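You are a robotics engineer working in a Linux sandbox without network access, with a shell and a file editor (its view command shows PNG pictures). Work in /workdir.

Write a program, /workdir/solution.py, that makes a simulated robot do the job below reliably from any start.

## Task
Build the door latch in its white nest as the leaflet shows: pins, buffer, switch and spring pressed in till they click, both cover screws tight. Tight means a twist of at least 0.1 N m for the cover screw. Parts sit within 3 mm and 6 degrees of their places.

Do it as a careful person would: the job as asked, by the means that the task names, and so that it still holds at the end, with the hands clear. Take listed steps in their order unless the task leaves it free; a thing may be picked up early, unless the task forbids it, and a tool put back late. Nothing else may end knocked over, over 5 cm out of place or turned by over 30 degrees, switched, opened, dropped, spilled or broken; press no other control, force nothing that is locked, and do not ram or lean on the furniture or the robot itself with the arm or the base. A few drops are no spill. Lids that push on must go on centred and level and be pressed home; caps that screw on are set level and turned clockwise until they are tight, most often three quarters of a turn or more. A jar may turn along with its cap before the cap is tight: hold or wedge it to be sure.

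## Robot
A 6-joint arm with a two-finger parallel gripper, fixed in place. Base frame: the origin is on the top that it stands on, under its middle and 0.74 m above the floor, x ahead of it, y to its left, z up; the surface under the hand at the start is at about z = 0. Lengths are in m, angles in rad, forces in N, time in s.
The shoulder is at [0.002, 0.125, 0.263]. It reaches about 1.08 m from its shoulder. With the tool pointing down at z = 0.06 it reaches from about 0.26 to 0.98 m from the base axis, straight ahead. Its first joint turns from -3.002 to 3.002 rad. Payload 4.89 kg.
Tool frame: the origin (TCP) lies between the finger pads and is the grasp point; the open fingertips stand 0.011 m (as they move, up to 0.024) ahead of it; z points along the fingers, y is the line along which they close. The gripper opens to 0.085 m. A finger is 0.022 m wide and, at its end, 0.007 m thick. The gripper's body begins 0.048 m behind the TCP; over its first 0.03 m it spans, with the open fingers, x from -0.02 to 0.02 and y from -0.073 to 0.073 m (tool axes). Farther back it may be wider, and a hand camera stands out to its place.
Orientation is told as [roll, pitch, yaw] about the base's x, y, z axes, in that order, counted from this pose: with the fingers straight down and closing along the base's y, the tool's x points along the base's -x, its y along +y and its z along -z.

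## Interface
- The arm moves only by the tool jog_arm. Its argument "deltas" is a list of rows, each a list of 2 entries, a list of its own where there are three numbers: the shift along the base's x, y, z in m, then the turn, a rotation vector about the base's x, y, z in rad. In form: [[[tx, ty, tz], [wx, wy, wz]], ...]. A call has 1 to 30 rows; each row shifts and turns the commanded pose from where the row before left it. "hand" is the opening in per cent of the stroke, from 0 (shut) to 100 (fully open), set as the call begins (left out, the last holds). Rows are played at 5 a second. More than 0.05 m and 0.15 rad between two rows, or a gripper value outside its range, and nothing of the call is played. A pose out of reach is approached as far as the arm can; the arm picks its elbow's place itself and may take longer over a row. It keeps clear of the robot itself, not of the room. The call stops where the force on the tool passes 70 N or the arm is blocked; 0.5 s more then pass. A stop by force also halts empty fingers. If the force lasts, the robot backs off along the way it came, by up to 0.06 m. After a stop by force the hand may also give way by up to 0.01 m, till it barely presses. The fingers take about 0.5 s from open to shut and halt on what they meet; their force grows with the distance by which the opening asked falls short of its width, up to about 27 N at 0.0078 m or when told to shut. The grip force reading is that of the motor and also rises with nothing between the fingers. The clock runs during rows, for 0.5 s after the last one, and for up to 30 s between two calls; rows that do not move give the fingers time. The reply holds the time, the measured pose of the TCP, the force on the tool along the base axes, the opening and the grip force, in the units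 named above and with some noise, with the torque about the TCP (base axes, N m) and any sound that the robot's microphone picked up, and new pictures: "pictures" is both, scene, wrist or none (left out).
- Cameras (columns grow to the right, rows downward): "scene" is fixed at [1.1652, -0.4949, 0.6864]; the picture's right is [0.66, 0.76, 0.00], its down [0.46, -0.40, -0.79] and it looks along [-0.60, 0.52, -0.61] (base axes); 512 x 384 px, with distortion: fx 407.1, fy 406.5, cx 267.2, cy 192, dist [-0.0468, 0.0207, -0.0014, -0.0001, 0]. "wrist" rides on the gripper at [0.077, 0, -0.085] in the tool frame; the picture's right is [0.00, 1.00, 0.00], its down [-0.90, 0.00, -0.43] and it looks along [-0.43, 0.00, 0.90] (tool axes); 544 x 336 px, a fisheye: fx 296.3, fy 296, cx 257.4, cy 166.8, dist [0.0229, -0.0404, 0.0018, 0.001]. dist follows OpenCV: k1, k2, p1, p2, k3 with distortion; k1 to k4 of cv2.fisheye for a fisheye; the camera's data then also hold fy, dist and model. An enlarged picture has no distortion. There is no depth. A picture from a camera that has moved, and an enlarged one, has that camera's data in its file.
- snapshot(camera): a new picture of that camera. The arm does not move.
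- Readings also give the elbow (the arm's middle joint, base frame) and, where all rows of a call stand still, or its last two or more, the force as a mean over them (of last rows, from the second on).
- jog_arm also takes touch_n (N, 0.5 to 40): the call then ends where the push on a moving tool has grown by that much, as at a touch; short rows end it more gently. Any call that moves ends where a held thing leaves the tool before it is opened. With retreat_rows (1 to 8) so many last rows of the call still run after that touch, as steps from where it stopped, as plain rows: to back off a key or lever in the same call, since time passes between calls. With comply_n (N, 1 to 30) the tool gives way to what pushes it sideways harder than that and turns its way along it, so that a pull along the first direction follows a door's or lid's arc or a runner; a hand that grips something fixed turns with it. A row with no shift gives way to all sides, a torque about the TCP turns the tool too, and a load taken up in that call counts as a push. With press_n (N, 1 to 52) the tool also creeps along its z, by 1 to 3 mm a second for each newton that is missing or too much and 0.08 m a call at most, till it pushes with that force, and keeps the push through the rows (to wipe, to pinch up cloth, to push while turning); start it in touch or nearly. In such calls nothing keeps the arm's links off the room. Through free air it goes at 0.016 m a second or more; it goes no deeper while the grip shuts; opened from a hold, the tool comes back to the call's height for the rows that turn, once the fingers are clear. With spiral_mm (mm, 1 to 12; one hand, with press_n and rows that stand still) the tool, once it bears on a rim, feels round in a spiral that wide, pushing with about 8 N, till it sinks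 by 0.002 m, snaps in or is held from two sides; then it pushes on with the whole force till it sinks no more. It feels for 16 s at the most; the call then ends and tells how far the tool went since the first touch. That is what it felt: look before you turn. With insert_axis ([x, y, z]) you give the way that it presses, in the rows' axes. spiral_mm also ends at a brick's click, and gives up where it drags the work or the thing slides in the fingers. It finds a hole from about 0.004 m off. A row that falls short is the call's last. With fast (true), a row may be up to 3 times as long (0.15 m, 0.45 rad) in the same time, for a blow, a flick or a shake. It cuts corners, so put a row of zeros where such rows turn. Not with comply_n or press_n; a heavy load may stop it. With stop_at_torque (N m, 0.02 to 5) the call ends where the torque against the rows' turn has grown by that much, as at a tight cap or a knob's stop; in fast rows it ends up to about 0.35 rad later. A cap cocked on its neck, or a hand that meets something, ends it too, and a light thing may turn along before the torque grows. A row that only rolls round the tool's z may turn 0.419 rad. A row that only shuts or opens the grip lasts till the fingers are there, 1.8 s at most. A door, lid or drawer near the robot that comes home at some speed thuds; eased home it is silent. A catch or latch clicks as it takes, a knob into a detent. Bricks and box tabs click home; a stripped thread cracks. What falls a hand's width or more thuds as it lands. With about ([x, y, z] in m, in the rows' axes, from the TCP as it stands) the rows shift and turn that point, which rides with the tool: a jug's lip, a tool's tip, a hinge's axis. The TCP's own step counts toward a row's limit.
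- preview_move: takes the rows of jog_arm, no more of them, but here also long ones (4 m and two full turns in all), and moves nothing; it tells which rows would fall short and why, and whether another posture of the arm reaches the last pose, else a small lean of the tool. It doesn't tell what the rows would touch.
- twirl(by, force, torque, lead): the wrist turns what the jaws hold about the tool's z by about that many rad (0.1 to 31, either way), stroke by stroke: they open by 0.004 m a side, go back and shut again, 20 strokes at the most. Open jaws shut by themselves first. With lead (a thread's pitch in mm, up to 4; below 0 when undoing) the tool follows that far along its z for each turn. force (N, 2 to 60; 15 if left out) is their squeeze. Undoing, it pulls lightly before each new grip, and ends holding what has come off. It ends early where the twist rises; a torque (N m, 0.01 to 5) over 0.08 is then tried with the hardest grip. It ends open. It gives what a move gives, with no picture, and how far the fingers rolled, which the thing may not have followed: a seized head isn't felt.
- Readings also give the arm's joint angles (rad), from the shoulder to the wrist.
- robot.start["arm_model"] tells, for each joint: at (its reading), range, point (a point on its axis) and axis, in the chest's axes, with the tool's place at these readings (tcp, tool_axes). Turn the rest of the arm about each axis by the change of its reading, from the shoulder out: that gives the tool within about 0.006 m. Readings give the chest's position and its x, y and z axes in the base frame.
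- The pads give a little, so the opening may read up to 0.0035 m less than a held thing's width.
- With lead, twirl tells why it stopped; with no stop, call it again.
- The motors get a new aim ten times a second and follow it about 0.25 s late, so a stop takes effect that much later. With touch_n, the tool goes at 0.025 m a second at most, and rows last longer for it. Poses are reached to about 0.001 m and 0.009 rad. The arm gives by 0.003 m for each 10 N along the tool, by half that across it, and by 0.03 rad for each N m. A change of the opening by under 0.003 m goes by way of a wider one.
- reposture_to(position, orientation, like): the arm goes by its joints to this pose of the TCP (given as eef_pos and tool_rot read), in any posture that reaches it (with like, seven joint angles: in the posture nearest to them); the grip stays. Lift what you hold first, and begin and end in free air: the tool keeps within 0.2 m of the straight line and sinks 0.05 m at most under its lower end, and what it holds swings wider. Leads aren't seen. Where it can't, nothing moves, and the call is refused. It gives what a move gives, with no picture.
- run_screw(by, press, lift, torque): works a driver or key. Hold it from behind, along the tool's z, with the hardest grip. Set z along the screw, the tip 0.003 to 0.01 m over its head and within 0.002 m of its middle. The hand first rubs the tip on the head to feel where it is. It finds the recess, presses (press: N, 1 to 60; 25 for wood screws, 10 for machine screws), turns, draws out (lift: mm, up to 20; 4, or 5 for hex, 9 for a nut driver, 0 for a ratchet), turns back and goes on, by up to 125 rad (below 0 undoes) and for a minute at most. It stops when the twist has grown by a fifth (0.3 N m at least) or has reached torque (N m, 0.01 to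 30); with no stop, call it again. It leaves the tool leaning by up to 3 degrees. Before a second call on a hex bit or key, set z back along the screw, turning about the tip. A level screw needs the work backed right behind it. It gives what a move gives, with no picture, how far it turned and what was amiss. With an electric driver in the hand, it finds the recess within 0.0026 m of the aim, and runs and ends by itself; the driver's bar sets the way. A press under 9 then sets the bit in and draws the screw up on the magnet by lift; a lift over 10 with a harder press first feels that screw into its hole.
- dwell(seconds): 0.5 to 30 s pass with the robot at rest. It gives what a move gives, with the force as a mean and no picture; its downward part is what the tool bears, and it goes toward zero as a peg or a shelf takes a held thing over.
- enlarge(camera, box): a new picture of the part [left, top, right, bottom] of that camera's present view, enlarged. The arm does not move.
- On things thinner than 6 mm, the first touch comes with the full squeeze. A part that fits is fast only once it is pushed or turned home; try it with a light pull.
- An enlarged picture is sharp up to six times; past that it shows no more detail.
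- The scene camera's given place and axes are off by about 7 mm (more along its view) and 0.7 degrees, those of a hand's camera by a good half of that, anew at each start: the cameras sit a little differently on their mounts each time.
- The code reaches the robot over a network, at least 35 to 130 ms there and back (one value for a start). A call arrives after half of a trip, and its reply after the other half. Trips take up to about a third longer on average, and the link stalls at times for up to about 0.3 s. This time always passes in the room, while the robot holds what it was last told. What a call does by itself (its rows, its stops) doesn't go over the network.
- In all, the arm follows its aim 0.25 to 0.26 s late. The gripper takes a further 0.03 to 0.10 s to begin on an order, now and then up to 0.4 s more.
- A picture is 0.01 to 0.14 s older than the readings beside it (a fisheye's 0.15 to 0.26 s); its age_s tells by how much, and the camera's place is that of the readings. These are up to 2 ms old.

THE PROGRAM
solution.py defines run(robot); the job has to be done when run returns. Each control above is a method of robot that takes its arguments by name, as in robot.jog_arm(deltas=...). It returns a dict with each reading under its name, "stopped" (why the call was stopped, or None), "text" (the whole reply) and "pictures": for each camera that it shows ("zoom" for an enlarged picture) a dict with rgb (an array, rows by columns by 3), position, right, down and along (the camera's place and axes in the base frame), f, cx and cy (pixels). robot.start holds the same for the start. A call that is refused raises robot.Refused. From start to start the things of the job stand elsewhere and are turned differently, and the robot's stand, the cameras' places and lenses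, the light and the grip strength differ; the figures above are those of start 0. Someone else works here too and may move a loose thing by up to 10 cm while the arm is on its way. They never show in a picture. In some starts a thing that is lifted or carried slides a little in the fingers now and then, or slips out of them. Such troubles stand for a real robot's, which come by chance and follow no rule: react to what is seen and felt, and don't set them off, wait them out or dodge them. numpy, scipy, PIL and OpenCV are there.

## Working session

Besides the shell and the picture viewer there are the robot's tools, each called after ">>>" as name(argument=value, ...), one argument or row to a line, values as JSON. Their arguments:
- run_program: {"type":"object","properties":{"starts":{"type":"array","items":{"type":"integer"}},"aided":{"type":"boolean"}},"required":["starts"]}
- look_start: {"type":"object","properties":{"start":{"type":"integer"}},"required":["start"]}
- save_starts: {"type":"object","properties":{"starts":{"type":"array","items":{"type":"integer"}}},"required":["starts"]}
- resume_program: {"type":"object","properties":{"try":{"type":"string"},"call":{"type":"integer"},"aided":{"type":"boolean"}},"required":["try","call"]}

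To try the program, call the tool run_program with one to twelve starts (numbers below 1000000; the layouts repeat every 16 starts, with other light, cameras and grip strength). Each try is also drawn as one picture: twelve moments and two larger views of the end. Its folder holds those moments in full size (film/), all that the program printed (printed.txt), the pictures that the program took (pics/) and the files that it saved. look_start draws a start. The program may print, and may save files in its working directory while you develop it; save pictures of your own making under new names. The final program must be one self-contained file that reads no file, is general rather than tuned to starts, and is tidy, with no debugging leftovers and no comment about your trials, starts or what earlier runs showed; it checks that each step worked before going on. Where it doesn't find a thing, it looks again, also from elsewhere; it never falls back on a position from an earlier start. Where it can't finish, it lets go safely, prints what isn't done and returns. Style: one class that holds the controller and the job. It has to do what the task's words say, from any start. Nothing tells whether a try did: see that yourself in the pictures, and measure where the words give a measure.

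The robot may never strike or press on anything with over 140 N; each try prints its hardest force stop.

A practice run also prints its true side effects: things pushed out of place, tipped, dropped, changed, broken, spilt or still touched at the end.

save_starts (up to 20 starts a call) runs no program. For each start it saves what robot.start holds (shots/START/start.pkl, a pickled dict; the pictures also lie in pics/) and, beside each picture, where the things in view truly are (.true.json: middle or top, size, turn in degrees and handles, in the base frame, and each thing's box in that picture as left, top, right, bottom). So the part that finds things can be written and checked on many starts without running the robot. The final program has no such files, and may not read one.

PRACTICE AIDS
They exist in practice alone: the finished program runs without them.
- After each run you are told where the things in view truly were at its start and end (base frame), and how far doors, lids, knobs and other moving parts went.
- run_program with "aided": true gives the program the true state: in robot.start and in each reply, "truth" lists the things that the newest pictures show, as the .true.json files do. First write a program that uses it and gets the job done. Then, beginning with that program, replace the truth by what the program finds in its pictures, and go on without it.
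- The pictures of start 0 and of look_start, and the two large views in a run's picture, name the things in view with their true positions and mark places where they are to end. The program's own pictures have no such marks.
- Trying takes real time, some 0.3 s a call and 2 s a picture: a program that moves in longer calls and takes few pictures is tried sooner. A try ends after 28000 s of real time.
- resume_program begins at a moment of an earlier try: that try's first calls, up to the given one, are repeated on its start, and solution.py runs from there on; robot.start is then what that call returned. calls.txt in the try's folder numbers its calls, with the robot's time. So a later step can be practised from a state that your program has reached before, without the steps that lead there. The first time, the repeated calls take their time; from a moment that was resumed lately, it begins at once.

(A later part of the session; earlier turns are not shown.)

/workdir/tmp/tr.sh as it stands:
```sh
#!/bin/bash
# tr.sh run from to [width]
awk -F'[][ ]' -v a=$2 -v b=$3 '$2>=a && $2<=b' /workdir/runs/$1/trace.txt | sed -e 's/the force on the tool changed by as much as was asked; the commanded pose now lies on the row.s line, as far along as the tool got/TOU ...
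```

```bash
cd /workdir; sed -n 830,1240p src/ctrl.py
```

```text
            axes = pose(turn=(0, way, 0))
            guess = shifted(turned(held.where, (0, swing, 0), pads), length * axes[:3, 2])
            slack = (1.5 if large and length else 0.17, 0.5, 1.5, 0.015, 0.04, 0.015)
            found = fit(shape, view.tool @ guess, [view], slack, (2,) * bool(doubt) + REACHES[1:], view.tool @ axes)
            across = np.linalg.norm(np.cross(axes[:3, 2], unit(self.mount[:3, 3] - pads)))
            found.score = found.agreement - doubt * (0.4 if large else max(1, 0.5 / (across + 0.01)))
            best = max(best, found, key=lambda item: item.score)
            if best.agreement > 0.85:
                break
        if best.agreement < 0.55 and held.kind in FACES:
            drooping = shaken(shape, view.tool @ held.where, [view], [apply(inv(held.where), pads)])
            best = max(best, drooping, key=agreement_of)
        if best.agreement > 0.4:
            held.where = inv(view.tool) @ best.where
        return best.agreement

    def carrying(self, target, height):
        """The tool's pose that holds the thing this high over its target."""
        return shifted(target, height * UP) @ inv(self.held.where)

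    def height_over(self, target):
        return (self.tool @ self.held.where)[2, 3] - target[2, 3]

    def release(self):
        """Lets go and draws the hand up."""
        opening, self.lost, self.held = self.width + self.held.spare, self.tool @ self.held.where, None
        self.set_opening(opening)
        self.rise()

    def set_down(self, targets):
        """Sets the held part down at the handiest of these poses on the table, or else on whatever is under it."""
        obstacles, boxes = self.obstacles(), hand_boxes(self.width, self.width + self.held.spare)
        for target in sorted(targets, key=lambda where: self.hazard(self.carrying(where, 2), boxes, obstacles))[:3]:
            if self.travel(self.carrying(target, 20)):
                break
        self.feel(shifted(self.tool, -(lowest(self.held.shape, self.tool @ self.held.where) + 6) * UP), 3)
        self.release()

    def free_spot(self, part=None):
        """A place on the table in easy reach, with room all round, and beyond it for a leaning hand."""
        spots = plan_grid(self.fixed["nest"].where @ flat(0, -30), 270, 180, 30).reshape(-1, 3)
        taken = self.obstacles(part)
        room = cKDTree(taken.fine[:, :2]).query(spots[:, :2])[0]
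        beyond = cKDTree(taken.tall[:, :2]).query((spots + 200 * unit(spots))[:, :2])[0]
        stretch = np.abs(np.linalg.norm(spots, axis=1) - 480)
        return spots[np.argmax(np.minimum(room, 110) + np.minimum(beyond, 170) - stretch / 6)]

    def laid_out(self, shape, attitude, spot):
        """Poses in which a shape, turned like this, touches the table at a spot, with its foot to the robot."""
        poses = [shifted(where, (*(spot - apply(where, shape.middle))[:2], -lowest(shape, where)))
                 for where in spun(attitude, 12)]
        return [where for where in poses
                if abs(where[2, 2]) > 0.9 or abs(wrap(heading(where[:3, 2]) - heading(spot))) < 0.6]

    def put_aside(self):
        """Sets the held part down in the open, as it lay before."""
        self.rise()
        self.set_down(self.laid_out(self.held.shape, self.held.origin, self.free_spot()))

    def restage(self, part):
        """Moves a part that cannot go to its place as it lies into the open, and sets it as upright as can be."""
        spot, shape = self.free_spot(part), part.shape
        least = part.where[2, 2] + (0.1 if np.linalg.norm(middle_of(part) - spot) < 50 else -0.3)
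        ways = [(rest, holds(part.kind)) for rest in self.rests[part.kind][shape.round:]
                if rest[2, 2] > least and not 0.35 < rest[2, 2] < 0.95]
        if part.kind in FACES and part.where[2, 2] < -0.7:
            axes = [part.where[:3, :3] @ (np.cos(angle), np.sin(angle), 0) * (1, 1, 0)
                    for grip in GRIPS[part.kind] if grip.foot for angle in grip.angles]
            ways[:0] = [(pose(turn=angle * unit(axis)) @ part.where, holds(part.kind))
                        for angle in (2, 1.8) for axis in axes]
        if least > part.where[2, 2]:
            axis = unit(np.cross(part.where[:3, 2] + 0.01 * part.where[:3, 1], UP))
            ways += [(pose(turn=angle * axis) @ part.where, rough_holds(part)) for angle in (1.5, 1.1)]
        for attitude, options in ways + [(part.where, rough_holds(part))]:
            targets = [where @ spin for where in self.laid_out(shape, attitude, spot)
                       for spin in spun(np.eye(4), 4 if shape.round else 1)]
            plan = self.plan(part, targets, options)
            if plan:
                if self.pick(part, plan):
                    self.set_down([plan.target])
                return
        self.misses += [middle_of(part)] * 2

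    # ----- building -----

    def lower(self, step, target):
        """Carries the held part over its place and presses it down gently; True if its guide has taken it."""
        for _ in range(3):
            if not self.travel(self.carrying(target, step.entry + 14)):
                return False
            self.look_at_hold()
            lean = angle_between((self.tool @ self.held.where)[:3, 2], UP)
            if lean > 0.25 or not -1.25 < self.width - self.held.width < 2.5:
                return False
            tolerance = 0.4 if step.kind in SMALL else 0.9
            if self.move(self.carrying(target, step.entry + 2.5), (tolerance, tolerance, 1.2)):
                self.press(step.push, 3 + int(step.entry / 3))
                if not self.clicked and self.height_over(target) > step.taken:
                    self.press(7, 3, spiral_mm=2.5)
                if self.clicked or self.height_over(target) < step.taken:
                    return True
            self.rise(step.entry + 14 - self.height_over(target))
        return False

    def free_turn(self, target):
        """The longest clockwise turn that the hand is free to give the held thing: its first pose and its angle."""
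        obstacles = self.obstacles(near=target[:3, 3])
        boxes = hand_boxes(self.held.width, self.held.width + self.held.spare)
        spins = [target @ spin for spin in spun(np.eye(4), 24)][::-1]
        free = [self.clearance(self.carrying(spin, 0), boxes, obstacles) > 0.4 for spin in spins]
        runs = [list(itertools.takewhile(lambda k: free[k % 24], range(first, first + 19))) for first in range(24)]
        run = max(runs, key=len) or [23]
        return spins[run[0]], np.radians(15) * (len(run) - 1)

    def helix(self, start, angle, step, lead=0.0):
        """The tool's poses as the held thing turns clockwise about its own foot, and sinks by `lead` in a turn.

        The steps are shorter for a leaning hand, which the whole arm must swing round."""
        foot, step = (start @ self.held.where)[:3, 3], step / (1 + 4 * angle_between(start[:3, 2], -UP))
        return [shifted(turned(start, -part * UP, foot), -part / (2 * np.pi) * lead * UP)
                for part in np.linspace(0, angle, int(abs(angle) / step) + 2)[1:]]

    def press_home(self, part, step):
        """Presses on a part with the fingertips; gives how far it stands above its place."""
        self.opening = step.straddle
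        boxes = hand_boxes(step.straddle, step.straddle)
        top = apply(part.where, step.top) + tip_reach(step.straddle) * UP
        obstacles = self.obstacles(part, top)

        def merit(tool):
            return min(self.clearance(tool, boxes, obstacles), 3) - np.linalg.norm(rotvec(tool @ inv(self.tool))) / 9

        tool = max((shifted(spin, top) for spin in spun(FINGERS_DOWN, 24)), key=merit)
        if not self.travel(shifted(tool, 32 * UP)):
            return np.inf
        self.move(shifted(tool, 14 * UP))
        self.feel(shifted(tool, -3 * UP), 4)
        self.press(15 if step.clicks else 6, 6)
        excess = self.tool[2, 3] - tool[2, 3]
        self.rise()
        return excess

    def inspect(self, kind, target, heights):
        """Looks for a part on its guide, at about these heights over its place; gives its pose, or None."""
        shape, others = self.shapes[kind], [(thing.shape, thing.where) for thing in self.built]
        guesses = [shifted(target, height * UP) @ flat(0, 0, 0, turn)
                   for height in heights for turn in ((0,) if shape.round else (0, 0.1, -0.1))]
        views = [self.look(apply(target, shape.hull), 10)]
        while True:
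            fits = [fit(shape, where, views, (0.5, 0.5, 1, 0.02, 0.02, 1e-3 if shape.round else 0.06), others=others)
                    for where in guesses]
            found = max(fits, key=lambda item: item.agreement + 0.04 * (item is fits[0]))
            off = inv(target) @ found.where
            seen = found.agreement > 0.5 and np.linalg.norm(off[:2, 3]) < 2.5
            if seen and abs(heading(off[:3, 0])) < 0.04 or len(views) == 3 or not self.go_to_see(
                    apply(target, shape.middle), 175 + shape.radius, (0.35, 0.1), avoid=views):
                return found.where if seen else None
            views.append(self.look(apply(target, shape.hull), 10))

    def sits(self, step, target, home):
        """Checks a part that has been let go at its place, and presses it home unless it is known to be there."""
        part = self.thing(step.kind, target)
        for presses in range(3):
            where = self.inspect(step.kind, target, (0,) if home else np.arange(0, step.taken + 4, 2))
            if where is None and not (step.clicks and self.clicked):
                return False
            self.lost = target if where is None else where
            turn = 0 if part.shape.round else heading((inv(target) @ self.lost)[:3, 0])
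            if abs(turn) > np.radians(5) and not self.clicked:
                return False
            if home or step.kind == "screw":
                part.where, self.lost = target @ flat(0, 0, 0, turn), None
                self.built.append(part)
                return True
            home = presses < 2 and (abs(self.press_home(part, step)) < (0.7 if step.clicks else 1.2) or self.clicked)
        return False

    def set_in(self, step, target):
        """Sets the held part into its place and makes sure that it sits; True if it does."""
        self.clicked = False
        target, span = self.free_turn(target) if step.kind == "screw" else (target, 0)
        try:
            if not self.lower(step, target):
                self.put_aside()
                return False
            if span:
                self.jog(self.helix(self.tool, span, 0.145), 2, press_n=3, insert_axis=DOWN)
            elif step.clicks and step.kind != "switch" and not self.clicked:
                self.press(10)
                if not self.clicked:
                    self.press(10, 3, spiral_mm=2.5)
            home = self.clicked if step.clicks else self.height_over(target) < 1
            self.release()
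        except Slipped as slip:
            if np.linalg.norm((slip.args[0] - target[:3, 3])[:2]) > 70:
                raise
            self.rise()
            home, self.lost = self.clicked, target
        return self.sits(step, shifted(target, -span / (2 * np.pi) * PITCH * UP), home)

    def install(self, step):
        """Does one step of the leaflet, and begins it again wherever the part gets away."""
        seats = [self.seat(step) @ spin for spin in spun(np.eye(4), 24 if self.shapes[step.kind].round else 1)]
        options = switch_holds() if step.kind == "switch" else [h for h in holds(step.kind) if h.tool[2, 2] < 0]
        self.failures, self.misses = [], []
        for attempt in range(12):
            part = self.find(step.kind, 0.8 if attempt else 0.66)
            plan = self.plan(part, seats, options, step.short)
            try:
                if plan is None:
                    self.restage(part)
                elif self.pick(part, plan):
                    if self.set_in(step, plan.target):
                        return
                    self.failures.append(plan.target @ plan.hold.tool)
            except Slipped as slip:
                self.rise()
                self.search(step.kind, slip.args[0], 0)
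        raise Unfinished(f"the {step.kind} would not go in")

    # ----- the screwdriver -----

    def fit_block(self, views, centre):
        """The best fit of the screwdriver's block near a point."""
        block, driver, fits = self.shapes["block"], self.shapes["driver"], []
        for _, where in match(block, spun(np.eye(4), 120)[:60], views, centre, 75, 2, BLOCK_TOP)[:4]:
            standing = views[-1].tool @ self.held.where if self.held else where @ flat(0, 0, TIP_IN_BLOCK)
            fits.append(fit(block, where, views, (4, 4, 1e-3, 1e-5, 1e-5, 0.05), (5, 4, 3, 2, 1.5, 1, 1),
                            others=[(driver, standing)]))
        return max(fits, key=agreement_of)

    def find_block(self):
        """Finds the screwdriver's block from close by; True if it did."""
        for _ in range(1 if self.held else 3):
            stand, views = self.fixed.get("tool"), []
            for aside in ((170, -170) if self.held else (0, 0)) if stand else ():
                if self.go_to_see(apply(stand.where, (0, 0, 60)), 380, (0.6, 0.4, 0.8), avoid=views, aside=aside):
                    views.append(self.look(apply(stand.where, self.shapes["block"].hull), 40))
            found = views and self.fit_block(views, stand.where[:3, 3])
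            if found and found.agreement > 0.55:
                stand.where = found.where
                return True
            if not self.held:
                scene = make_view(self.robot.snapshot(camera="scene")["pictures"]["scene"])
                self.find_furniture(self.overview(WHOLE_TABLE) + [scene])
        return False

    def take_driver(self):
        """Draws the screwdriver out of its block."""
        for _ in range(4):
            if not self.find_block():
                raise Unfinished("the screwdriver was not found")
            rest = self.fixed["tool"].where @ flat(0, 0, TIP_IN_BLOCK)
            obstacles = self.obstacles(self.fixed["tool"], rest[:3, 3])
            ends, boxes = (rest, shifted(rest, 72 * UP)), hand_boxes(42, 66)
            cost, hold = min(((hold.cost + sum(self.hazard(end @ hold.tool, boxes, obstacles) for end in ends), hold)
                              for hold in driver_holds()), key=first_of)
            if cost == np.inf:
                break
            self.opening = hold.width + 22
            grasp = rest @ hold.tool
            with contextlib.suppress(Slipped):
                if self.travel(shifted(grasp, 70 * UP)) and self.close_on("driver", grasp, hold):
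                    self.held.spare = 20
                    self.jog(self.line(self.tool, shifted(self.tool, 70 * UP), 9), 2)
                    self.rise(15)
                    self.fixed["tool"].shape = self.shapes["block"]
                    return
            self.rise(70)
        raise Unfinished("the screwdriver could not be taken")

    def return_driver(self):
        """Stands the screwdriver in its block again."""
        for attempt in range(4):
            if attempt:
                self.find_block()
            block = self.fixed["tool"].where @ flat(0, 0, TIP_IN_BLOCK)
            rest = block @ flat(0, 0, 0, np.pi * (block[:3, 0] @ self.held.origin[:3, 0] < 0))
            if not self.travel(self.raised(self.carrying(rest, BLOCK_TOP + 15), 0)):
                continue
            self.look_at_hold()
            self.move(self.carrying(rest, BLOCK_TOP), (1, 1, 2))
            stands = not self.feel(self.carrying(rest, -6), 5, 5)
            if self.height_over(rest) > 20:
                self.press(7, 3, spiral_mm=6)
                stands = not self.feel(self.carrying(rest, -6), 5, 5)
            if stands and -3.5 < self.height_over(rest) < 20:
                self.release()
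                self.rise(30)
                self.fixed["tool"].shape = self.shapes["tool"]
                return
            self.rise(BLOCK_TOP + 15 - self.height_over(rest))
        raise Unfinished("the screwdriver would not go back into its block")

    def gauge_tip(self, spot):
        """Finds where the bit's tip is, by a touch on a flat place and a look."""
        if not self.travel(self.carrying(spot, 30)):
            raise Unfinished("the screwdriver could not be brought to the latch")
        self.look_at_hold()
        self.feel(self.carrying(spot, -12), 3)
        self.press(5, 3)
        self.held.where = inv(self.tool) @ shifted(self.tool @ self.held.where, -self.height_over(spot) * UP)
        self.rise(24)
        self.look_at_hold(gauged=True)

    def twist(self):
        """The torque, in N m, with which the screw holds against the bit."""
        lever = (self.tool @ self.held.where - self.tool)[:3, 3] / 1000
        return self.reply["torque"][2] - np.cross(lever, self.force)[2]

    def swept(self, first):
        """How far the held thing has turned clockwise from a pose."""
        return (0.3 - heading((inv(first) @ self.tool @ self.held.where)[:3, 0])) % (2 * np.pi) - 0.3

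    def engage(self, first, level):
        """Sets the bit into the screw's recess, where its tip should come to `level`; gives the height that it has."""
        for attempt, offset in enumerate((0, 0, 2, -2, 0)):
            self.move(self.carrying(first @ flat(offset, 0), level + RECESS + 2.5), (0.7, 0.7, 1.5))
            self.press(7, 4)
            if attempt == 4 and self.height_over(first) > level + 1.4:
                self.press(7, 3, spiral_mm=2.5)
            height = self.height_over(first)
            if height < level + 1.4:
                break
            self.rise(22)
            self.look_at_hold()
        return height

    def stroke(self, first, span):
        """Turns the screw that the bit bears on till `span` past its first pose; True once it is tight."""
        if self.jog(self.helix(self.tool, span, 0.3, PITCH), fast=True, stop_at_torque=0.1):
            return False
        for _ in range(int((span + 0.1 - self.swept(first)) / 0.14)):
            self.jog(self.helix(self.tool, 0.14, 0.145), 3, press_n=12, insert_axis=DOWN)
            if self.twist() > TIGHT:
                return True
        return False

    def drive(self, screw):
        """Runs a screw down, stroke by stroke of the wrist, till it is tight with its head on the cover."""
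        latch = self.fixed["nest"].where @ flat(0, 0, NEST_TOP)
        head = flat(*screw.where[:2, 3], latch[2, 3] + HEAD_TOP)
        inward = 16 * unit((latch - head)[:3, 3] @ latch[:3, 0] * latch[:3, 0])
        level = apply(screw.where, (0, 0, 16))[2] - head[2, 3] - RECESS
        for _ in range(7):
            if self.sagging():
                self.return_driver()
                self.take_driver()
            first, span = self.free_turn(head)
            span = (span + 0.01) // (np.pi / 2) * np.pi / 2
            if not span:
                break
            self.gauge_tip(shifted(first, inward + (COVER_TOP - HEAD_TOP) * UP))
            for count in range(int(60 / span)):
                height = self.engage(first, level)
                if not max(level - 1.4 if count else -9, -RECESS - 1.2) < height < level + 1.4:
                    level += (height > level and not count) * 1.0
                    break
                level = max(height - span / (2 * np.pi) * PITCH, -RECESS)
                tight = self.stroke(first, span)
                if tight and height < 2 - RECESS:
                    screw.where = shifted(head, -16 * UP)
                    self.rise(30)
                    return
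                if tight or self.sagging():
                    break
                lifted = shifted(self.tool, 8 * UP)
                self.jog([lifted] * 2 + self.helix(lifted, -self.swept(first), 0.4), 1, fast=True)
            self.rise(30)
        raise Unfinished("a screw could not be tightened")

    def sagging(self):
        """Whether the screwdriver has slid so far in the fingers that it should be gripped anew."""
        return (self.held.where - self.held.meant)[2, 3] > 16

    def tighten_screws(self):
        self.take_driver()
        try:
            for screw in self.built[-2:]:
                self.drive(screw)
            self.return_driver()
        except Slipped:
            raise Unfinished("the screwdriver slipped out of the hand") from None

    # ----- the job -----

    def finish(self):
        """Puts away whatever is in the hand and draws the arm clear."""
        with contextlib.suppress(Slipped):
            if self.held and self.held.kind == "driver":
                self.rise()
                self.return_driver()
            elif self.held:
                self.put_aside()
        self.rise(60)

    def build(self):
        jobs = [("finding the parts", self.survey),
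                *[(f"setting in the {step.kind}", functools.partial(self.install, step)) for step in STEPS],
                ("tightening the screws", self.tighten_screws), ("clearing away", self.finish)]
        while jobs:
            try:
                jobs[0][1]()
            except (Unfinished, self.robot.Refused) as trouble:
                print(f"Stopped, as {trouble}. Not done: {', '.join(name for name, _ in jobs)}.")
                with contextlib.suppress(Unfinished, self.robot.Refused):
                    self.finish()
                return
            jobs.pop(0)
        print("The latch is built and both screws are tight.")
```

```bash
cd /workdir; cat src/parts.py; cat src/dev.py; cat src/x_all.py; cat tmp/t.sh; cat tmp/anom.sh
```

```text
from vision import *

# ---------------------------------------------------------------------------
# The kit.  Each part's frame is parallel to the latch's when the part is in place.
# ---------------------------------------------------------------------------

NEST_TOP = 20
PLATE = 3.9
DOWELS = ((-52, -28), (52, -30))
PIVOTS = ((-26, -8), (28, 10))
POSTS = ((-52, 28), (52, 28))
TRAY_TOP, BUSH_TOP, BLOCK_TOP = 14, 26, 70
COVER_TOP, HEAD_TOP, THREAD, PITCH, RECESS = 25.8, 30, 6, 1, 2.4
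TIP_IN_BLOCK = 6
TRAY_HOLES = ((-64, 23, 4.4), (-64, -23, 4.4), (-20, 23, 3.6), (-20, -23, 3.6), (36, -23, 3.6))
BUSHES = ((24, 23), (62, 23))
LEAFLET_UP = pose(turn=np.full(3, 2 * np.pi / 3 / np.sqrt(3)))
BUFFER_HOLE, SWITCH_HOLE, SPRING_HOLE = (0, 17), (-28, 23), (50, -14)


def kit_shapes():
    stub = [(1.9, 0), (2.7, 0.8), (2.7, 3.75)]
    plate = [(-65, -36), (-59, -42), (-14, -42), (-7, -31), (-7, -4), (0, 0), (7, -4), (7, -36), (12, -42),
             (59, -42), (65, -36), (65, 36), (59, 42), (-59, 42), (-65, 36)]
    holes = ([(*p, 4.15) for p in DOWELS] + [(*p, 3.95) for p in PIVOTS]
             + [(*p, 3.1) for p in (BUFFER_HOLE, SWITCH_HOLE, SPRING_HOLE)])
    cover = [(-61, 33), (-58, 36), (58, 36), (61, 33), (61, 19), (40, -1), (20, -1), (12, 3), (-8, 3),
             (-17, -18), (-36, -18), (-61, 19)]
    claw = [(2, 15.8), (33, 15.8), (37.8, 11.8), (37.8, 5.2), (20, 5.2), (16.7, -1), (20, -7.2), (40.3, -7.2),
            (40.3, -14.8), (38.2, -16.8), (2, -16.8)] + ring(0, 0, 14.8, 250, 110, 11)
    pawl = [(-11.7, -4), (-11.6, -36.9), (-19.4, -36.9), (-19.4, -41), (-16.5, -44.6), (-3, -44.6), (0, -42),
            (0, -15.7)] + ring(0, 0, 10.8, -36, 160, 14)
    lever = [(-3.4, 9.3), (1.6, 9.6), (49.1, -15.4), (53.9, -20.3), (51.9, -28.2), (44, -31), (3.9, -12.9),
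             (-1.1, -28.9), (-8.1, -30.8), (-12, -27.8), (-9.9, 0), (-8.1, 5.7)]
    pad = [(-11, -38), (11, -38)] + ring(7, -4, 4, 0, 90, 5) + ring(-7, -4, 4, 90, 180, 5)
    backing = [(0, -6), (12, -6), (14, -10), (14, -38), (18, -43), (31, -46), (62, -92), (0, -92)]
    links = [(0, -39), (13, -39), (14, -92), (0, -92)]

    def tabs(x):
        return [piece for side in (-1, 1) for piece in (
            block(*sorted((side * x, side * (x + 22))), -11.7, 11.7, 0, 3.5),
            lathe(side * (x + 12), 0, [(4.7, 3.5), (4.7, 6.5)]))]

    return {
        "nest": solid(block(-78, 78, -55, 55, 0, 17.8), block(-75, 75, -52, 52, 0, NEST_TOP, seen=False), *tabs(78),
                      *[lathe(*p, [(3.95, NEST_TOP), (3.95, 26.7), (2, 29.6)]) for p in DOWELS], spacing=1.5),
        "tray": solid(block(-84, 84, -44, 44, 0, TRAY_TOP, TRAY_HOLES), *tabs(84),
                      *[lathe(*p, [(4.5, TRAY_TOP), (4.5, BUSH_TOP)], 3.2) for p in BUSHES], spacing=1.5),
        "tool": solid(block(-52.5, 52.5, -35, 35, 0, BLOCK_TOP), block(-21, 21, -21, 21, 100, 226),
                      block(-16, 16, -32, 32, BLOCK_TOP, 114, seen=False), spacing=4),
        "block": solid(block(-52.5, 52.5, -35, 35, 0, BLOCK_TOP, [(0, 0, 5.3)]), spacing=2),
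        "driver": solid(lathe(0, 0, [(0.5, 0), (2.7, 4), (2.7, 13), (3.4, 13.5), (3.4, 45)]),
                        block(-21.35, 21.35, -13, 13, 125.1, 189.45),
                        block(-20.5, 20.5, -20.5, 20.5, 110, 220, seen=False),
                        block(-4.5, 4.5, -31.5, 31.5, 98, 106, seen=False), spacing=1.5),
        "finger": solid(block(0, 6.8, -38, 0, -11, 11), prism(backing, -8, 8), prism(links, -18, 18), spacing=3),
        "stand": solid(block(-150, 150, -230, 150, 0, 85), lathe(60, 0, [(76, 85), (60, 330)]), spacing=6),
        "leaflet": solid(prism([(-96.5, 0), (96.5, 0), (38.5, 265)], -210, 210), spacing=5),
        "frame": solid(prism(plate, 0, PLATE, holes), block(-34, 34, 38.6, 42, PLATE, 20.1),
                       *[lathe(*p, [(6.5, PLATE), (6.5, 23)], 3.25) for p in POSTS],
                       *[lathe(*p, [(4, PLATE), (4, 5), (2.8, 5.8)]) for p in ((-13, -20), (22, -25))], spacing=1.3),
        "pin": solid(lathe(0, 0, [(2.8, 0), (3.8, 1), (3.8, 3.7), (7, 3.7), (7, 5.7), (5, 5.7), (5, 20.6),
                                  (3.55, 22.4), (3.55, 26.3), (2, 29.2)]), spacing=0.6),
        "buffer": solid(lathe(0, 0, stub + [(7.5, 3.75), (7.5, 15.75), (6, 17.75)]), spacing=0.6),
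        "switch": solid(lathe(0, 0, stub), block(-10.75, 10.75, -4.75, 4.75, 3.8, 16.4),
                        block(-1.8, 3.8, -11.7, -4.75, 7.9, 13.4), spacing=0.7),
        "spring": solid(lathe(0, 0, stub), block(-4.8, 4.8, -5.8, 5.8, 4.1, 15.8),
                        block(-21.4, -19.3, -5.8, 5.8, 4, 16), block(-19.3, -4.8, -4, 4, 6.3, 14.3, seen=False),
                        spacing=0.7),
        "claw": solid(prism(claw, 0, 9.85, [(0, 0, 5.35)]), lathe(0, 0, [(9, 9.85), (9, 16.1)], 5.35)),
        "pawl": solid(prism(pawl, 0, 9.85, [(0, 0, 5.45)]), lathe(-5.9, -24, [(2.5, 9.85), (2.5, 14.7), (1.2, 15.9)])),
        "lever": solid(prism(lever, 0, 5.75, [(0, 0, 5.35), (-6, -24, 3.1)]),
                       lathe(46, -23.2, [(6, 5.75), (6, 18.7), (5.3, 19.6)])),
        "cover": solid(prism(cover, 0, 2.8, [(*p, 3.6) for p in POSTS] + [(*p, 4) for p in PIVOTS]),
                       block(-19.8, 11.8, 14.3, 19.8, 2.8, 16.6), spacing=1.3),
        "screw": solid(lathe(0, 0, [(2.2, 0), (2.9, 0.8), (2.9, 12), (5.5, 12), (5.5, 14.5), (4.2, 16)]), spacing=0.5),
    }


def grip(point, angles, width, cost=0.0, foot=None):
    """A way to hold a part: a point just under the top of the gripped faces and the headings of the closing line.

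    `foot` is the height at which the same faces can be held from below."""
    return Bag(point=point, angles=np.radians(angles), width=width, cost=cost, foot=foot)


ALONG_X, ALONG_Y, ALL_ROUND = (0, 180), (90, 270), range(0, 360, 20)
GRIPS = {
    "frame": [grip((0, 40.3, 14.5), ALONG_Y, 3.4)] + [grip((*p, 20), ALL_ROUND, 13, 12) for p in POSTS],
    "pin": [grip((0, 0, 18), (90,), 10)],
    "buffer": [grip((0, 0, 13.5), (90,), 15, foot=6.5)],
    "switch": [grip((1, -3.5, 11.3), ALONG_Y, 16.5, 3), grip((0, 0, 12.5), ALONG_X, 21.5, foot=7)],
    "spring": [grip((0, 0, 14), ALONG_Y, 11.6, foot=7), grip((-8.3, 0, 13.5), ALONG_X, 26.2, 6, foot=7)],
    "claw": [grip((0, 0, 15.3), ALL_ROUND, 18), grip((12, -0.5, 7.5), ALONG_Y, 32.6, 2, foot=2.5)],
    "pawl": [grip((0, 0, 7.5), (-20, -12, 160, 168), 21.6, foot=2.5),
             grip((-5.8, -26, 7.5), ALONG_X, 11.6, 1, foot=2.5), grip((-5.9, -24, 13.5), ALL_ROUND, 5, 6)],
    "lever": [grip((24, -12.1, 4), (64, 244), 17.4, foot=2), grip((46, -23.2, 16), ALL_ROUND, 12, 6)],
    "cover": [grip((-4, 17.05, 14), ALONG_Y, 5.5), grip((-4, 17.05, 14), ALONG_X, 31.6, 6)],
    "screw": [grip((0, 0, 14.5), (90,), 11), grip((0, 0, 7), (90,), 5.8, 15, foot=4)],
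}
HUES = {"pawl": (0.22, 0.75), "lever": (-0.5, -0.46), "switch": (0.85, 0.03), "spring": (-0.48, 0.27),
        "tray": (0.12, 0.19), "block": (0.28, 0.34), "tool": (1.07, 0.09)}
FACES = {"frame": PLATE, "cover": 2.8, "claw": 9.85, "pawl": 9.85, "lever": 5.75}
SHANKS = {"pin": (3.8, 3.7), "buffer": (2.7, 3.75), "screw": (2.9, 12)}
SMALL = ("switch", "spring", "buffer", "pin", "screw")


def step(kind, place, entry, taken, top, straddle=0.0, clicks=False, yaw=0.0, push=6.0, short=0.0):
    """A step of the leaflet: a part and its place on the frame.

    `entry` above that place it first meets its guide, and below `taken` the guide has it.  It is lowered
    with the force `push`; the fingers must have room round it down to `short` above its place.
    `top` is where the fingertips, `straddle` apart, can press on it."""
    return Bag(kind=kind, seat=flat(*place, np.radians(yaw)), entry=entry, taken=taken, top=top, straddle=straddle,
               clicks=clicks, push=push, short=short)


STEPS = [
    step("frame", (0, 0, 0), 9.6, 4.5, (0, 12, PLATE), push=4),
    *[step("pin", (*pivot, 0.2), 3.7, 2.4, (0, 0, 29.2), clicks=True) for pivot in PIVOTS],
    step("buffer", (*BUFFER_HOLE, 0.2), 3.7, 2.4, (0, 0, 17.75), clicks=True),
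    step("switch", (*SWITCH_HOLE, 0.2), 3.7, 2.7, (0, 0, 16.4), clicks=True, short=12),
    step("spring", (*SPRING_HOLE, 0.2), 3.7, 2.4, (0, 0, 15.8), clicks=True),
    step("claw", (*PIVOTS[0], 6), 23.4, 8, (0, 0, 16.1), 13, push=4, short=5),
    step("pawl", (*PIVOTS[1], 6), 23.4, 7.5, (0, 0, 9.85), 13, yaw=-1, push=4, short=6.5),
    step("lever", (*PIVOTS[1], 16), 13.4, 3.5, (0, 0, 5.75), 13, push=4),
    step("cover", (0, 0, 23), 6.4, 2.5, (-4, 17, 16.6), push=4),
    *[step("screw", (*post, 14 + THREAD), 5.8, 1.5, (0, 0, 16), push=4) for post in POSTS],
]

# ---------------------------------------------------------------------------
# The hand.
# ---------------------------------------------------------------------------

FINGERS_DOWN = np.diag([-1.0, 1.0, -1.0, 1.0])
STROKE = 85.0
POLE = np.array([[-88.0, -176.0, 0.0, 25.0]])  # x, y, z and radius of the pole on the robot's stand


def tip_reach(opening):
    """How far the fingertips stand ahead of the tool's origin."""
    return np.sqrt(57.5 ** 2 - (opening / 2 - 5.5) ** 2) - 33.3


def hand_boxes(inner, outer):
    """Boxes (low, high, margin) round the hand's half at y > 0 while it opens from inner to outer."""
    tip = tip_reach(inner)
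    return [(np.array(low, float), np.array(high, float), margin) for low, high, margin in (
        ((-11, inner / 2, -30), (11, outer / 2 + 7, tip), 0),
        ((-7.5, inner / 2, -30), (7.5, outer / 2 + 14, tip - 4.5), 0),
        ((-14, inner / 2, -48), (14, outer / 2 + 40, tip - 34), 1),
        ((-20, 0, -80), (20, 73, -48), 2),
        ((-42, 0, -200), (42, 62, -78), 2),
        ((20, 0, -115), (100, 26, -68), 2))]


def hold_at(point, angle, width, pitch, depth, side=0.0, cost=0.0, spare=4.5, slack=2.5):
    """The tool's pose, in a thing's frame, with its fingertips `depth` past a point and `side` beside it.

    The fingers should shut to within `slack` of the width, and open by `spare` to let go."""
    tail = pose(turn=(0, pitch, 0)) @ FINGERS_DOWN @ pose((side, 0, depth - tip_reach(width)))
    return Bag(tool=flat(*point, angle - np.pi / 2) @ tail, width=width, cost=cost, spare=spare, slack=slack)


@functools.cache
def holds(kind):
    """All the ways to hold a part by a pair of its faces, the best first."""
    found = []
    for grip, pitch, depth, side in itertools.product(
            GRIPS[kind], np.radians((0, 10, -10, 20, -20, 30, -30, 45, -45, 60, -60, 75, -75, 90, -90)),
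            (9, 7, 5, 4, 3, 2, 1.2, 0.5), (0, 4, -4, 8, -8)):
        cost = grip.cost + 8 * abs(pitch) + 4 * np.exp(-depth / 2.5) + (side / 6) ** 2 - depth / 20
        for angle in grip.angles:
            found.append(hold_at(grip.point, angle, grip.width, pitch, depth, side, cost))
            if grip.foot:
                below = (*grip.point[:2], grip.foot)
                found.append(hold_at(below, angle, grip.width, pitch + np.pi, depth, side, cost + 20))
    return sorted(found, key=lambda hold: hold.cost)


def rough_holds(part):
    """Pinches of a part just as it lies, whatever faces they meet; the narrow and deep ones first."""
    centre, cloud = apply(part.where, part.shape.centre), apply(part.where, part.shape.cloud)
    found = []
    for angle, pitch, depth, side in itertools.product(
            np.radians(range(0, 360, 15)), np.radians((0, 20, -20, 40, 60)), (6, 3, 0, -3), (0, 8, -8)):
        tips = hold_at(centre, angle, 0, pitch, depth + tip_reach(0), side).tool
        met = apply(inv(tips), cloud)
        met = met[(np.abs(met[:, 0]) < 11.5) & (met[:, 2] < 0.5)]
        if len(met) > 9 and np.ptp(met[:, 1]) < 70 and met[:, 2].min() < -3:
            width, middle = np.ptp(met[:, 1]), centre + (met[:, 1].min() + met[:, 1].max()) / 2 * tips[:3, 1]
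            cost = width / 3 + 4 * abs(pitch) + (side / 6) ** 2 - depth / 2
            found.append(hold_at(middle, angle, width, pitch, depth, side, cost, 9, width))
            found[-1].tool = inv(part.where) @ found[-1].tool
    return sorted(found, key=lambda hold: hold.cost)


def switch_holds():
    """The holds that fit between the switch's neighbours: the front halves of its ends between the pads' corners."""
    return [hold_at((0, 0, 11.2), angle, 21.5, 0, 0, side, spare=3.2) for angle, side in ((0, -11), (np.pi, 11))]


def driver_holds():
    """The ways to hold the screwdriver from behind; best are those from which the camera sees the bit."""
    return sorted((hold_at((0, 0, 192), angle, width, pitch, 22, cost=cost + max(-20 * pitch, 50 * pitch))
                   for angles, width, cost in ((ALONG_Y, 42, 0), (ALONG_X, 42.5, 20)) for angle in np.radians(angles)
                   for pitch in np.radians(range(-36, 37, 4))), key=lambda hold: hold.cost)
import pickle,time,traceback,os
class Spy:
    def __init__(s,robot):
        s.r=robot; s.start=robot.start; s.Refused=robot.Refused; s.n=0; s.f=open('trace.txt','w'); s.truth=robot.start.get('truth'); s.clock=0; s.calls=[]
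    def say(s,*a):
        s.f.write(f'[{s.n} {s.clock:.0f}s] '+' '.join(str(x) for x in a)+'\n'); s.f.flush()
    def __getattr__(s,name):
        def call(**k):
            r=getattr(s.r,name)(**k); s.n+=1; s.clock=r.get('clock',s.clock)
            if r.get('truth'): s.truth=r['truth']
            skip=('clock','eef_pos','tool_rot','ft_force','torque','width','grasp_force','joint angles','elbow','chest','mean force','joints allow','stops so far')
            extra=[l for l in r['text'].split('\n') if l and not l.startswith(skip)] if name not in('enlarge','snapshot') else []
            s.calls.append((s.n,name,k,{a:b for a,b in r.items() if a not in('pictures','truth')}))
            if extra or r.get('stopped'): s.say('   ',name,{a:(round(b,2) if isinstance(b,float) else b) for a,b in k.items() if a not in('deltas','hand')},'|',' / '.join(extra)[:300],'F',r.get('ft_force'),'w',r.get('width'))
            return r
        return call
def fmt(m):
    return ' '.join(f'{x:.2f}' for x in m[:3,3])+' /'+' '.join(f'{x:.1f}' for x in np.degrees(rotvec(m)))+';'
class Dev(LatchBuilder):
    def __init__(s,robot):
        s.spy=Spy(robot); s.say=s.spy.say; s.views=[]; s.t0=time.time(); s.tag=''; s.marks={}
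        s.resumed=robot.start.get('clock',9)>1
        if s.resumed:
            L=pickle.load(open(RESUME[0],'rb')); s.spy.start=L['start']; s.spy.n=RESUME[1]
        LatchBuilder.__init__(s,s.spy)
        if s.resumed:
            S=L['marks'][RESUME[1]]
            for k,v in pickle.loads(S['all']).items(): setattr(s,k,v)
            s.mount=S['mount']
            for t in [*s.fixed.values(),*s.loose,*s.built]+([s.held] if s.held else []): t.shape=s.shapes[t.kind]
            s.jog([],settle=1)
    def look(s,*a,**k):
        v=LatchBuilder.look(s,*a,**k)
        s.views.append(dict(n=s.spy.n,tag=s.tag,jpg=cv2.imencode('.png',v.rgb)[1],cam=v.cam,tool=v.tool,f=v.f,c=v.c,width=s.held.width if s.held else s.width,truth=s.spy.truth,held=s.held and (s.held.kind,s.held.where.copy())))
        return v
    def state(s):
        things=[*s.fixed.values(),*s.loose,*s.built]+([s.held] if s.held else [])
        for t in things: t.shape=None
        blob=pickle.dumps({k:v for k,v in vars(s).items() if k not in('spy','say','views','t0','marks','robot','shapes','rests','reply','resumed','hand_picture')})
        for t in things: t.shape=s.shapes[t.kind]
        return dict(all=blob,mount=s.mount,given=s.given_mount,arm=s.arm,grey=s.grey,fixed={k:t.where for k,t in s.fixed.items()},loose=[(t.kind,t.where,t.agreement,t.sure) for t in s.loose],built=[(t.kind,t.where) for t in s.built],n=s.spy.n)
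    def mark(s,name):
        s.marks[s.spy.n]=s.state(); s.say('MARK',name,f'real {time.time()-s.t0:.0f} cpu {time.process_time():.0f}')
    def save(s):
        pickle.dump(dict(views=s.views,marks=s.marks,state=s.state(),start=s.robot.start,calls=s.spy.calls),open('log.pkl','wb'))
    def world(s):
        return ' '.join(f"{t.kind}:{t.agreement:.2f}{'!' if t.sure else ''}"+(f"(t{np.degrees(angle_between(t.where[:3,2],UP)):.0f})" if t.where[2,2]<0.99 else '') for t in s.loose)
    def true(s,kind,near):
        name={'driver':'screwdriver'}.get(kind,kind)
        T=[t for t in s.spy.truth or [] if name in t['name']]
        if not T: return None
        t=min(T,key=lambda t:np.linalg.norm(np.array(t['centre'])[:2]*1000-near[:2]))
        return {k:t[k] for k in t if k in('centre','foot_top_z','yaw','tilt')}
def logged(name,before=None,after=None):
    def f(s,*a,**k):
        t=time.process_time(); b=before(s,*a,**k) if before else ''
        try: r=getattr(LatchBuilder,name)(s,*a,**k)
        except Unfinished as e:
            s.say(name,'UNFINISHED',e); raise
        except Slipped as e:
            s.say(name,'SLIPPED',e.args[0].round(),fmt(s.tool)); raise
        s.say(name,*(after(s,r,b,*a,**k) if after else [r]),f'cpu{time.process_time()-t:.0f}' if time.process_time()-t>1.5 else '')
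        return r
    setattr(Dev,name,f)
def tip(s): return fmt(s.tool@s.held.where) if s.held else 'EMPTY'
logged('survey',after=lambda s,r,b:[fmt(s.fixed['nest'].where),list(s.fixed),s.world()])
logged('search',lambda s,*a:s.mark('search'),after=lambda s,r,b,kind,near,effort:[kind,effort,s.world()])
logged('reconsider',after=lambda s,r,b,thing,views:[thing.kind,len(views),round(thing.agreement,2),'->',round(r.agreement,2),fmt(r.where)])
logged('find',lambda s,kind,d:s.mark('find '+kind),lambda s,r,b,kind,d:[kind,fmt(r.where),round(r.agreement,2),f't{np.degrees(angle_between(r.where[:3,2],UP)):.0f}',s.true(kind,r.where[:3,3])])
logged('examine',after=lambda s,r,b,guess,kind,*a:[guess.kind,round(guess.agreement,2),middle_of(guess).round(),'->',r and round(r.agreement,2)])
logged('plan',after=lambda s,p,b,part,targets,o,short=0:[part.kind,len(targets),p and (round(float(p.cost),1),fmt(p.hold.tool),p.opening)])
logged('pick',after=lambda s,r,b,part,plan:[r,round(s.width,1)])
logged('close_on',after=lambda s,r,b,kind,grasp,hold:[r,round(s.width,1),hold.width,fmt(inv(grasp)@s.tool)])
logged('look_at_hold',lambda s,**k:s.held.where.copy(),lambda s,r,w,**k:[fmt(pose(-w[:3,3])@s.held.where@inv(w)@pose(w[:3,3])),round(r,2)])
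logged('lower',after=lambda s,r,b,step,target:[r,s.held and fmt(inv(target)@s.tool@s.held.where),s.force,s.clicked])
logged('press_home',after=lambda s,r,b,*a:[round(r,2),s.clicked])
logged('inspect',after=lambda s,r,b,kind,target,heights:[r is not None and fmt(inv(target)@r),s.true(kind,target[:3,3])])
for n in 'set_in restage set_down put_aside take_driver return_driver drive sits'.split(): logged(n)
logged('free_turn',after=lambda s,r,b,t:[fmt(r[0]),round(r[1],2)])
logged('find_block',after=lambda s,r,b:[r,'tool' in s.fixed and (fmt(s.fixed['tool'].where),s.true('driver',s.fixed['tool'].where[:3,3]))])
logged('gauge_tip',after=lambda s,r,b,spot:[fmt(s.held.where)])
logged('engage',after=lambda s,r,b,first,level:[round(r,2),'level',round(level,2),fmt(inv(first)@s.tool@s.held.where),s.force])
logged('stroke',after=lambda s,r,b,first,span:[r,fmt(inv(first)@s.tool@s.held.where),round(s.swept(first),2),round(s.twist(),3),s.force])
logged('install',after=lambda s,r,b,step:['DONE',step.kind,f'real {time.time()-s.t0:.0f} cpu {time.process_time():.0f}'])
_travel=LatchBuilder.travel
def travel(s,goal):
    r=_travel(s,goal)
    if not r: s.say('travel failed',fmt(goal))
    return r
Dev.travel=travel
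def move(s,goal,tolerance=0.7):
    n=s.spy.n; r=LatchBuilder.move(s,goal,tolerance)
    if s.spy.n-n>7 or not r: s.say('move',r,s.spy.n-n,tolerance)
    return r
Dev.move=move
def run(robot):
    d=Dev(robot)
    try:
        d.build()
    except Exception:
        d.say(traceback.format_exc()); print(traceback.format_exc()[-600:])
    try:
        r=d.robot.snapshot(camera='scene'); d.say('END',f'real {time.time()-d.t0:.0f} cpu {time.process_time():.0f}')
    finally:
        d.save()
#!/bin/bash
/workdir/tmp/tr.sh $1 $2 $3 ${4:-170} | grep -v "^\[[0-9]* [0-9]*s\]  .*TOUCH" | grep -v "MARK\|sits True\|set_in True\|engage\|stroke False" | sed "s/{centre: //; s/foot_top_z/z/; s/np.float64//g"
#!/bin/bash
for d in runs/$1*; do echo "== $(basename $d) $(grep END $d/trace.txt | cut -c1-60) tight: $(grep 'stroke True' $d/trace.txt | awk '{print $12}' | tr '\n' ' ')"; grep -E "SLIPPED|UNFIN|set_in False|pick False|restage|search |travel failed|move False|stops so far|thud|crack|Traceback|find_block False" $d/trace.txt | grep -v MARK | cut -c1-${2:-130} | head -${3:-14}; echo "   gauges $(grep -c gauge_tip $d/trace.txt) takes $(grep -c take_driver $d/trace.txt) spirals $(grep -c spiral_mm $d/trace.txt)"; done
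```

```bash
cd /workdir; tmp/t.sh 041_start84 560 660 260
```

```text
[564 1575s] search claw 0 pawl:0.70 lever:0.81 cover:0.88 screw:0.46 screw:0.60 screw:0.35 claw:0.82 cpu3
[566 1584s] examine claw 0.82 [458. -29.   8.] -> 0.91 
[566 1584s] find claw 446.38 -35.56 -0.00 /0.0 0.0 32.6; 0.91 t0 [0.458, -0.029, 0.008], yaw: 33.0, tilt: 0, z: [0.0, 0.016]} 
[566 1584s] plan claw 1 (0.9, 0.00 0.00 35.39 /127.3 127.3 0.0;, 27) 
[577 1600s] close_on False 26.9 18 0.23 -0.10 -0.02 /0.1 0.3 0.4; 
[578 1602s] pick False 26.9 
[580 1604s] reconsider claw 1 0 -> 0.53 416.71 -44.63 47.99 /26.8 71.6 -64.1; cpu14
[580 1604s] examine claw 0.91 [457. -29.   8.] -> 0.53 cpu14
[580 1604s] find claw 416.71 -44.63 47.99 /26.8 71.6 -64.1; 0.53 t72 [0.422, -0.093, 0.008], yaw: 33.0, tilt: 0, z: [0.0, 0.016]} cpu14
[580 1604s] plan claw 1 (4.6, 0.00 0.00 35.39 /15.7 -179.3 -0.0;, 27) 
[582 1623s] pick False 26.9 
[586 1632s] examine claw 0.53 [419. -57.  39.] -> None 
[589 1641s] examine claw 0.8 [421. -93.   8.] -> 0.95 
[589 1641s] find claw 410.23 -99.36 -0.02 /-0.0 0.0 32.3; 0.95 t0 [0.422, -0.093, 0.008], yaw: 33.0, tilt: 0, z: [0.0, 0.016]} cpu2
[589 1641s] plan claw 1 (0.9, 0.00 0.00 35.39 /127.3 127.3 0.0;, 27) 
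[598 1657s] close_on True 17.8 18 -0.04 0.04 -0.14 /0.1 -0.1 -0.2; 
[599 1658s] pick True 17.8 
[601 1661s] look_at_hold 0.32 -0.04 1.34 /-0.8 -0.9 0.0; 0.88 
[605 1673s]  {press_n: 7, spiral_mm: 2.5} | went: [-0.001, -0.0005, -0.0001] / row 3: SANK F [1.9, 0.4, -0.4] w 0.0178
[605 1673s] lower True -0.18 -0.30 -1.64 /0.4 -0.8 -0.1; [ 1.9  0.4 -0.4] False 
[608 1676s] inspect -0.22 -0.14 -0.59 /-1.0 1.2 -0.4; [0.587, 0.061, 0.034], yaw: 0.0, tilt: 2, z: [0.025, 0.043]} 
[608 1676s] install DONE claw real 3703 cpu 579 cpu24
[610 1680s] examine pawl 0.7 [452.  31.   8.] -> 0.88 
[610 1680s] find pawl 436.38 39.28 -0.07 /0.0 -0.0 76.4; 0.88 t0 [0.453, 0.031, 0.008], yaw: 77.0, tilt: 0, z: [0.0, 0.016]} 
[610 1680s] plan pawl 1 (4.1, 0.00 0.00 29.46 /139.9 113.3 0.0;, 30.6) 
[617 1692s] close_on True 21.6 21.6 -0.05 -0.32 0.19 /0.1 -0.1 0.1; 
[618 1693s] pick True 21.6 
[620 1696s] DROP pawl 455.90 41.50 77.17 /-10.4 -2.1 68.5;
[621 1698s]  {} | heard: thud F [0.2, 0.3, 0.3] w 0.0341
[622 1699s] set_in SLIPPED [455.   9.   0.] 452.30 45.00 106.00 /49.0 163.9 -6.9;
[627 1710s] search pawl 0 lever:0.88 cover:0.88 screw:0.46 screw:0.60 screw:0.35 pawl:0.77! cpu2
[629 1717s] reconsider pawl 1 0.79 -> 0.79 438.68 34.15 -0.01 /-0.0 0.0 116.1; cpu11
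[629 1717s] examine pawl 0.77 [457.  38.   8.] -> 0.79 cpu11
[629 1717s] find pawl 438.68 34.15 -0.01 /-0.0 0.0 116.1; 0.79 t0 [0.457, 0.038, 0.008], yaw: 117.0, tilt: 0, z: [0.0, 0.016]} cpu11
[629 1717s] plan pawl 1 (4.1, 0.00 0.00 29.46 /139.9 113.3 0.0;, 30.6) 
[637 1741s] close_on True 21.8 21.6 0.04 -0.07 0.15 /-0.1 -0.1 -0.1; 
[638 1742s] pick True 21.8 
[640 1747s] look_at_hold 0.17 -0.17 -0.29 /0.3 1.1 -0.3; 0.95 
[643 1762s]  {press_n: 7, spiral_mm: 2.5} | went: [-0.0052, -0.0178, -0.0052] / heard: pop, thud / row 3: the force on the tool passed its limit at 461 N (the readings are from after the stop) F [1.8, 4.0, -1.0] w 0.0588
[643 1762s] lower True -1.57 -9.69 5.66 /17.0 -7.2 6.7; [ 1.8  4.  -1. ] False 
[650 1777s] inspect False [0.648, 0.095, 0.058], yaw: -3.0, tilt: 86, z: [0.026, 0.089]} cpu3
[650 1777s] sits False cpu3
[650 1777s] set_in False cpu4
[654 1789s] examine pawl 3 [623.  51.  34.] -> None cpu15
[658 1815s] search pawl 0 lever:0.88 cover:0.88 screw:0.60 screw:0.35 pawl:0.32(t90) screw:0.38(t180) screw:0.56 screw:0.34(t77) screw:0.35(t9) cpu17
```

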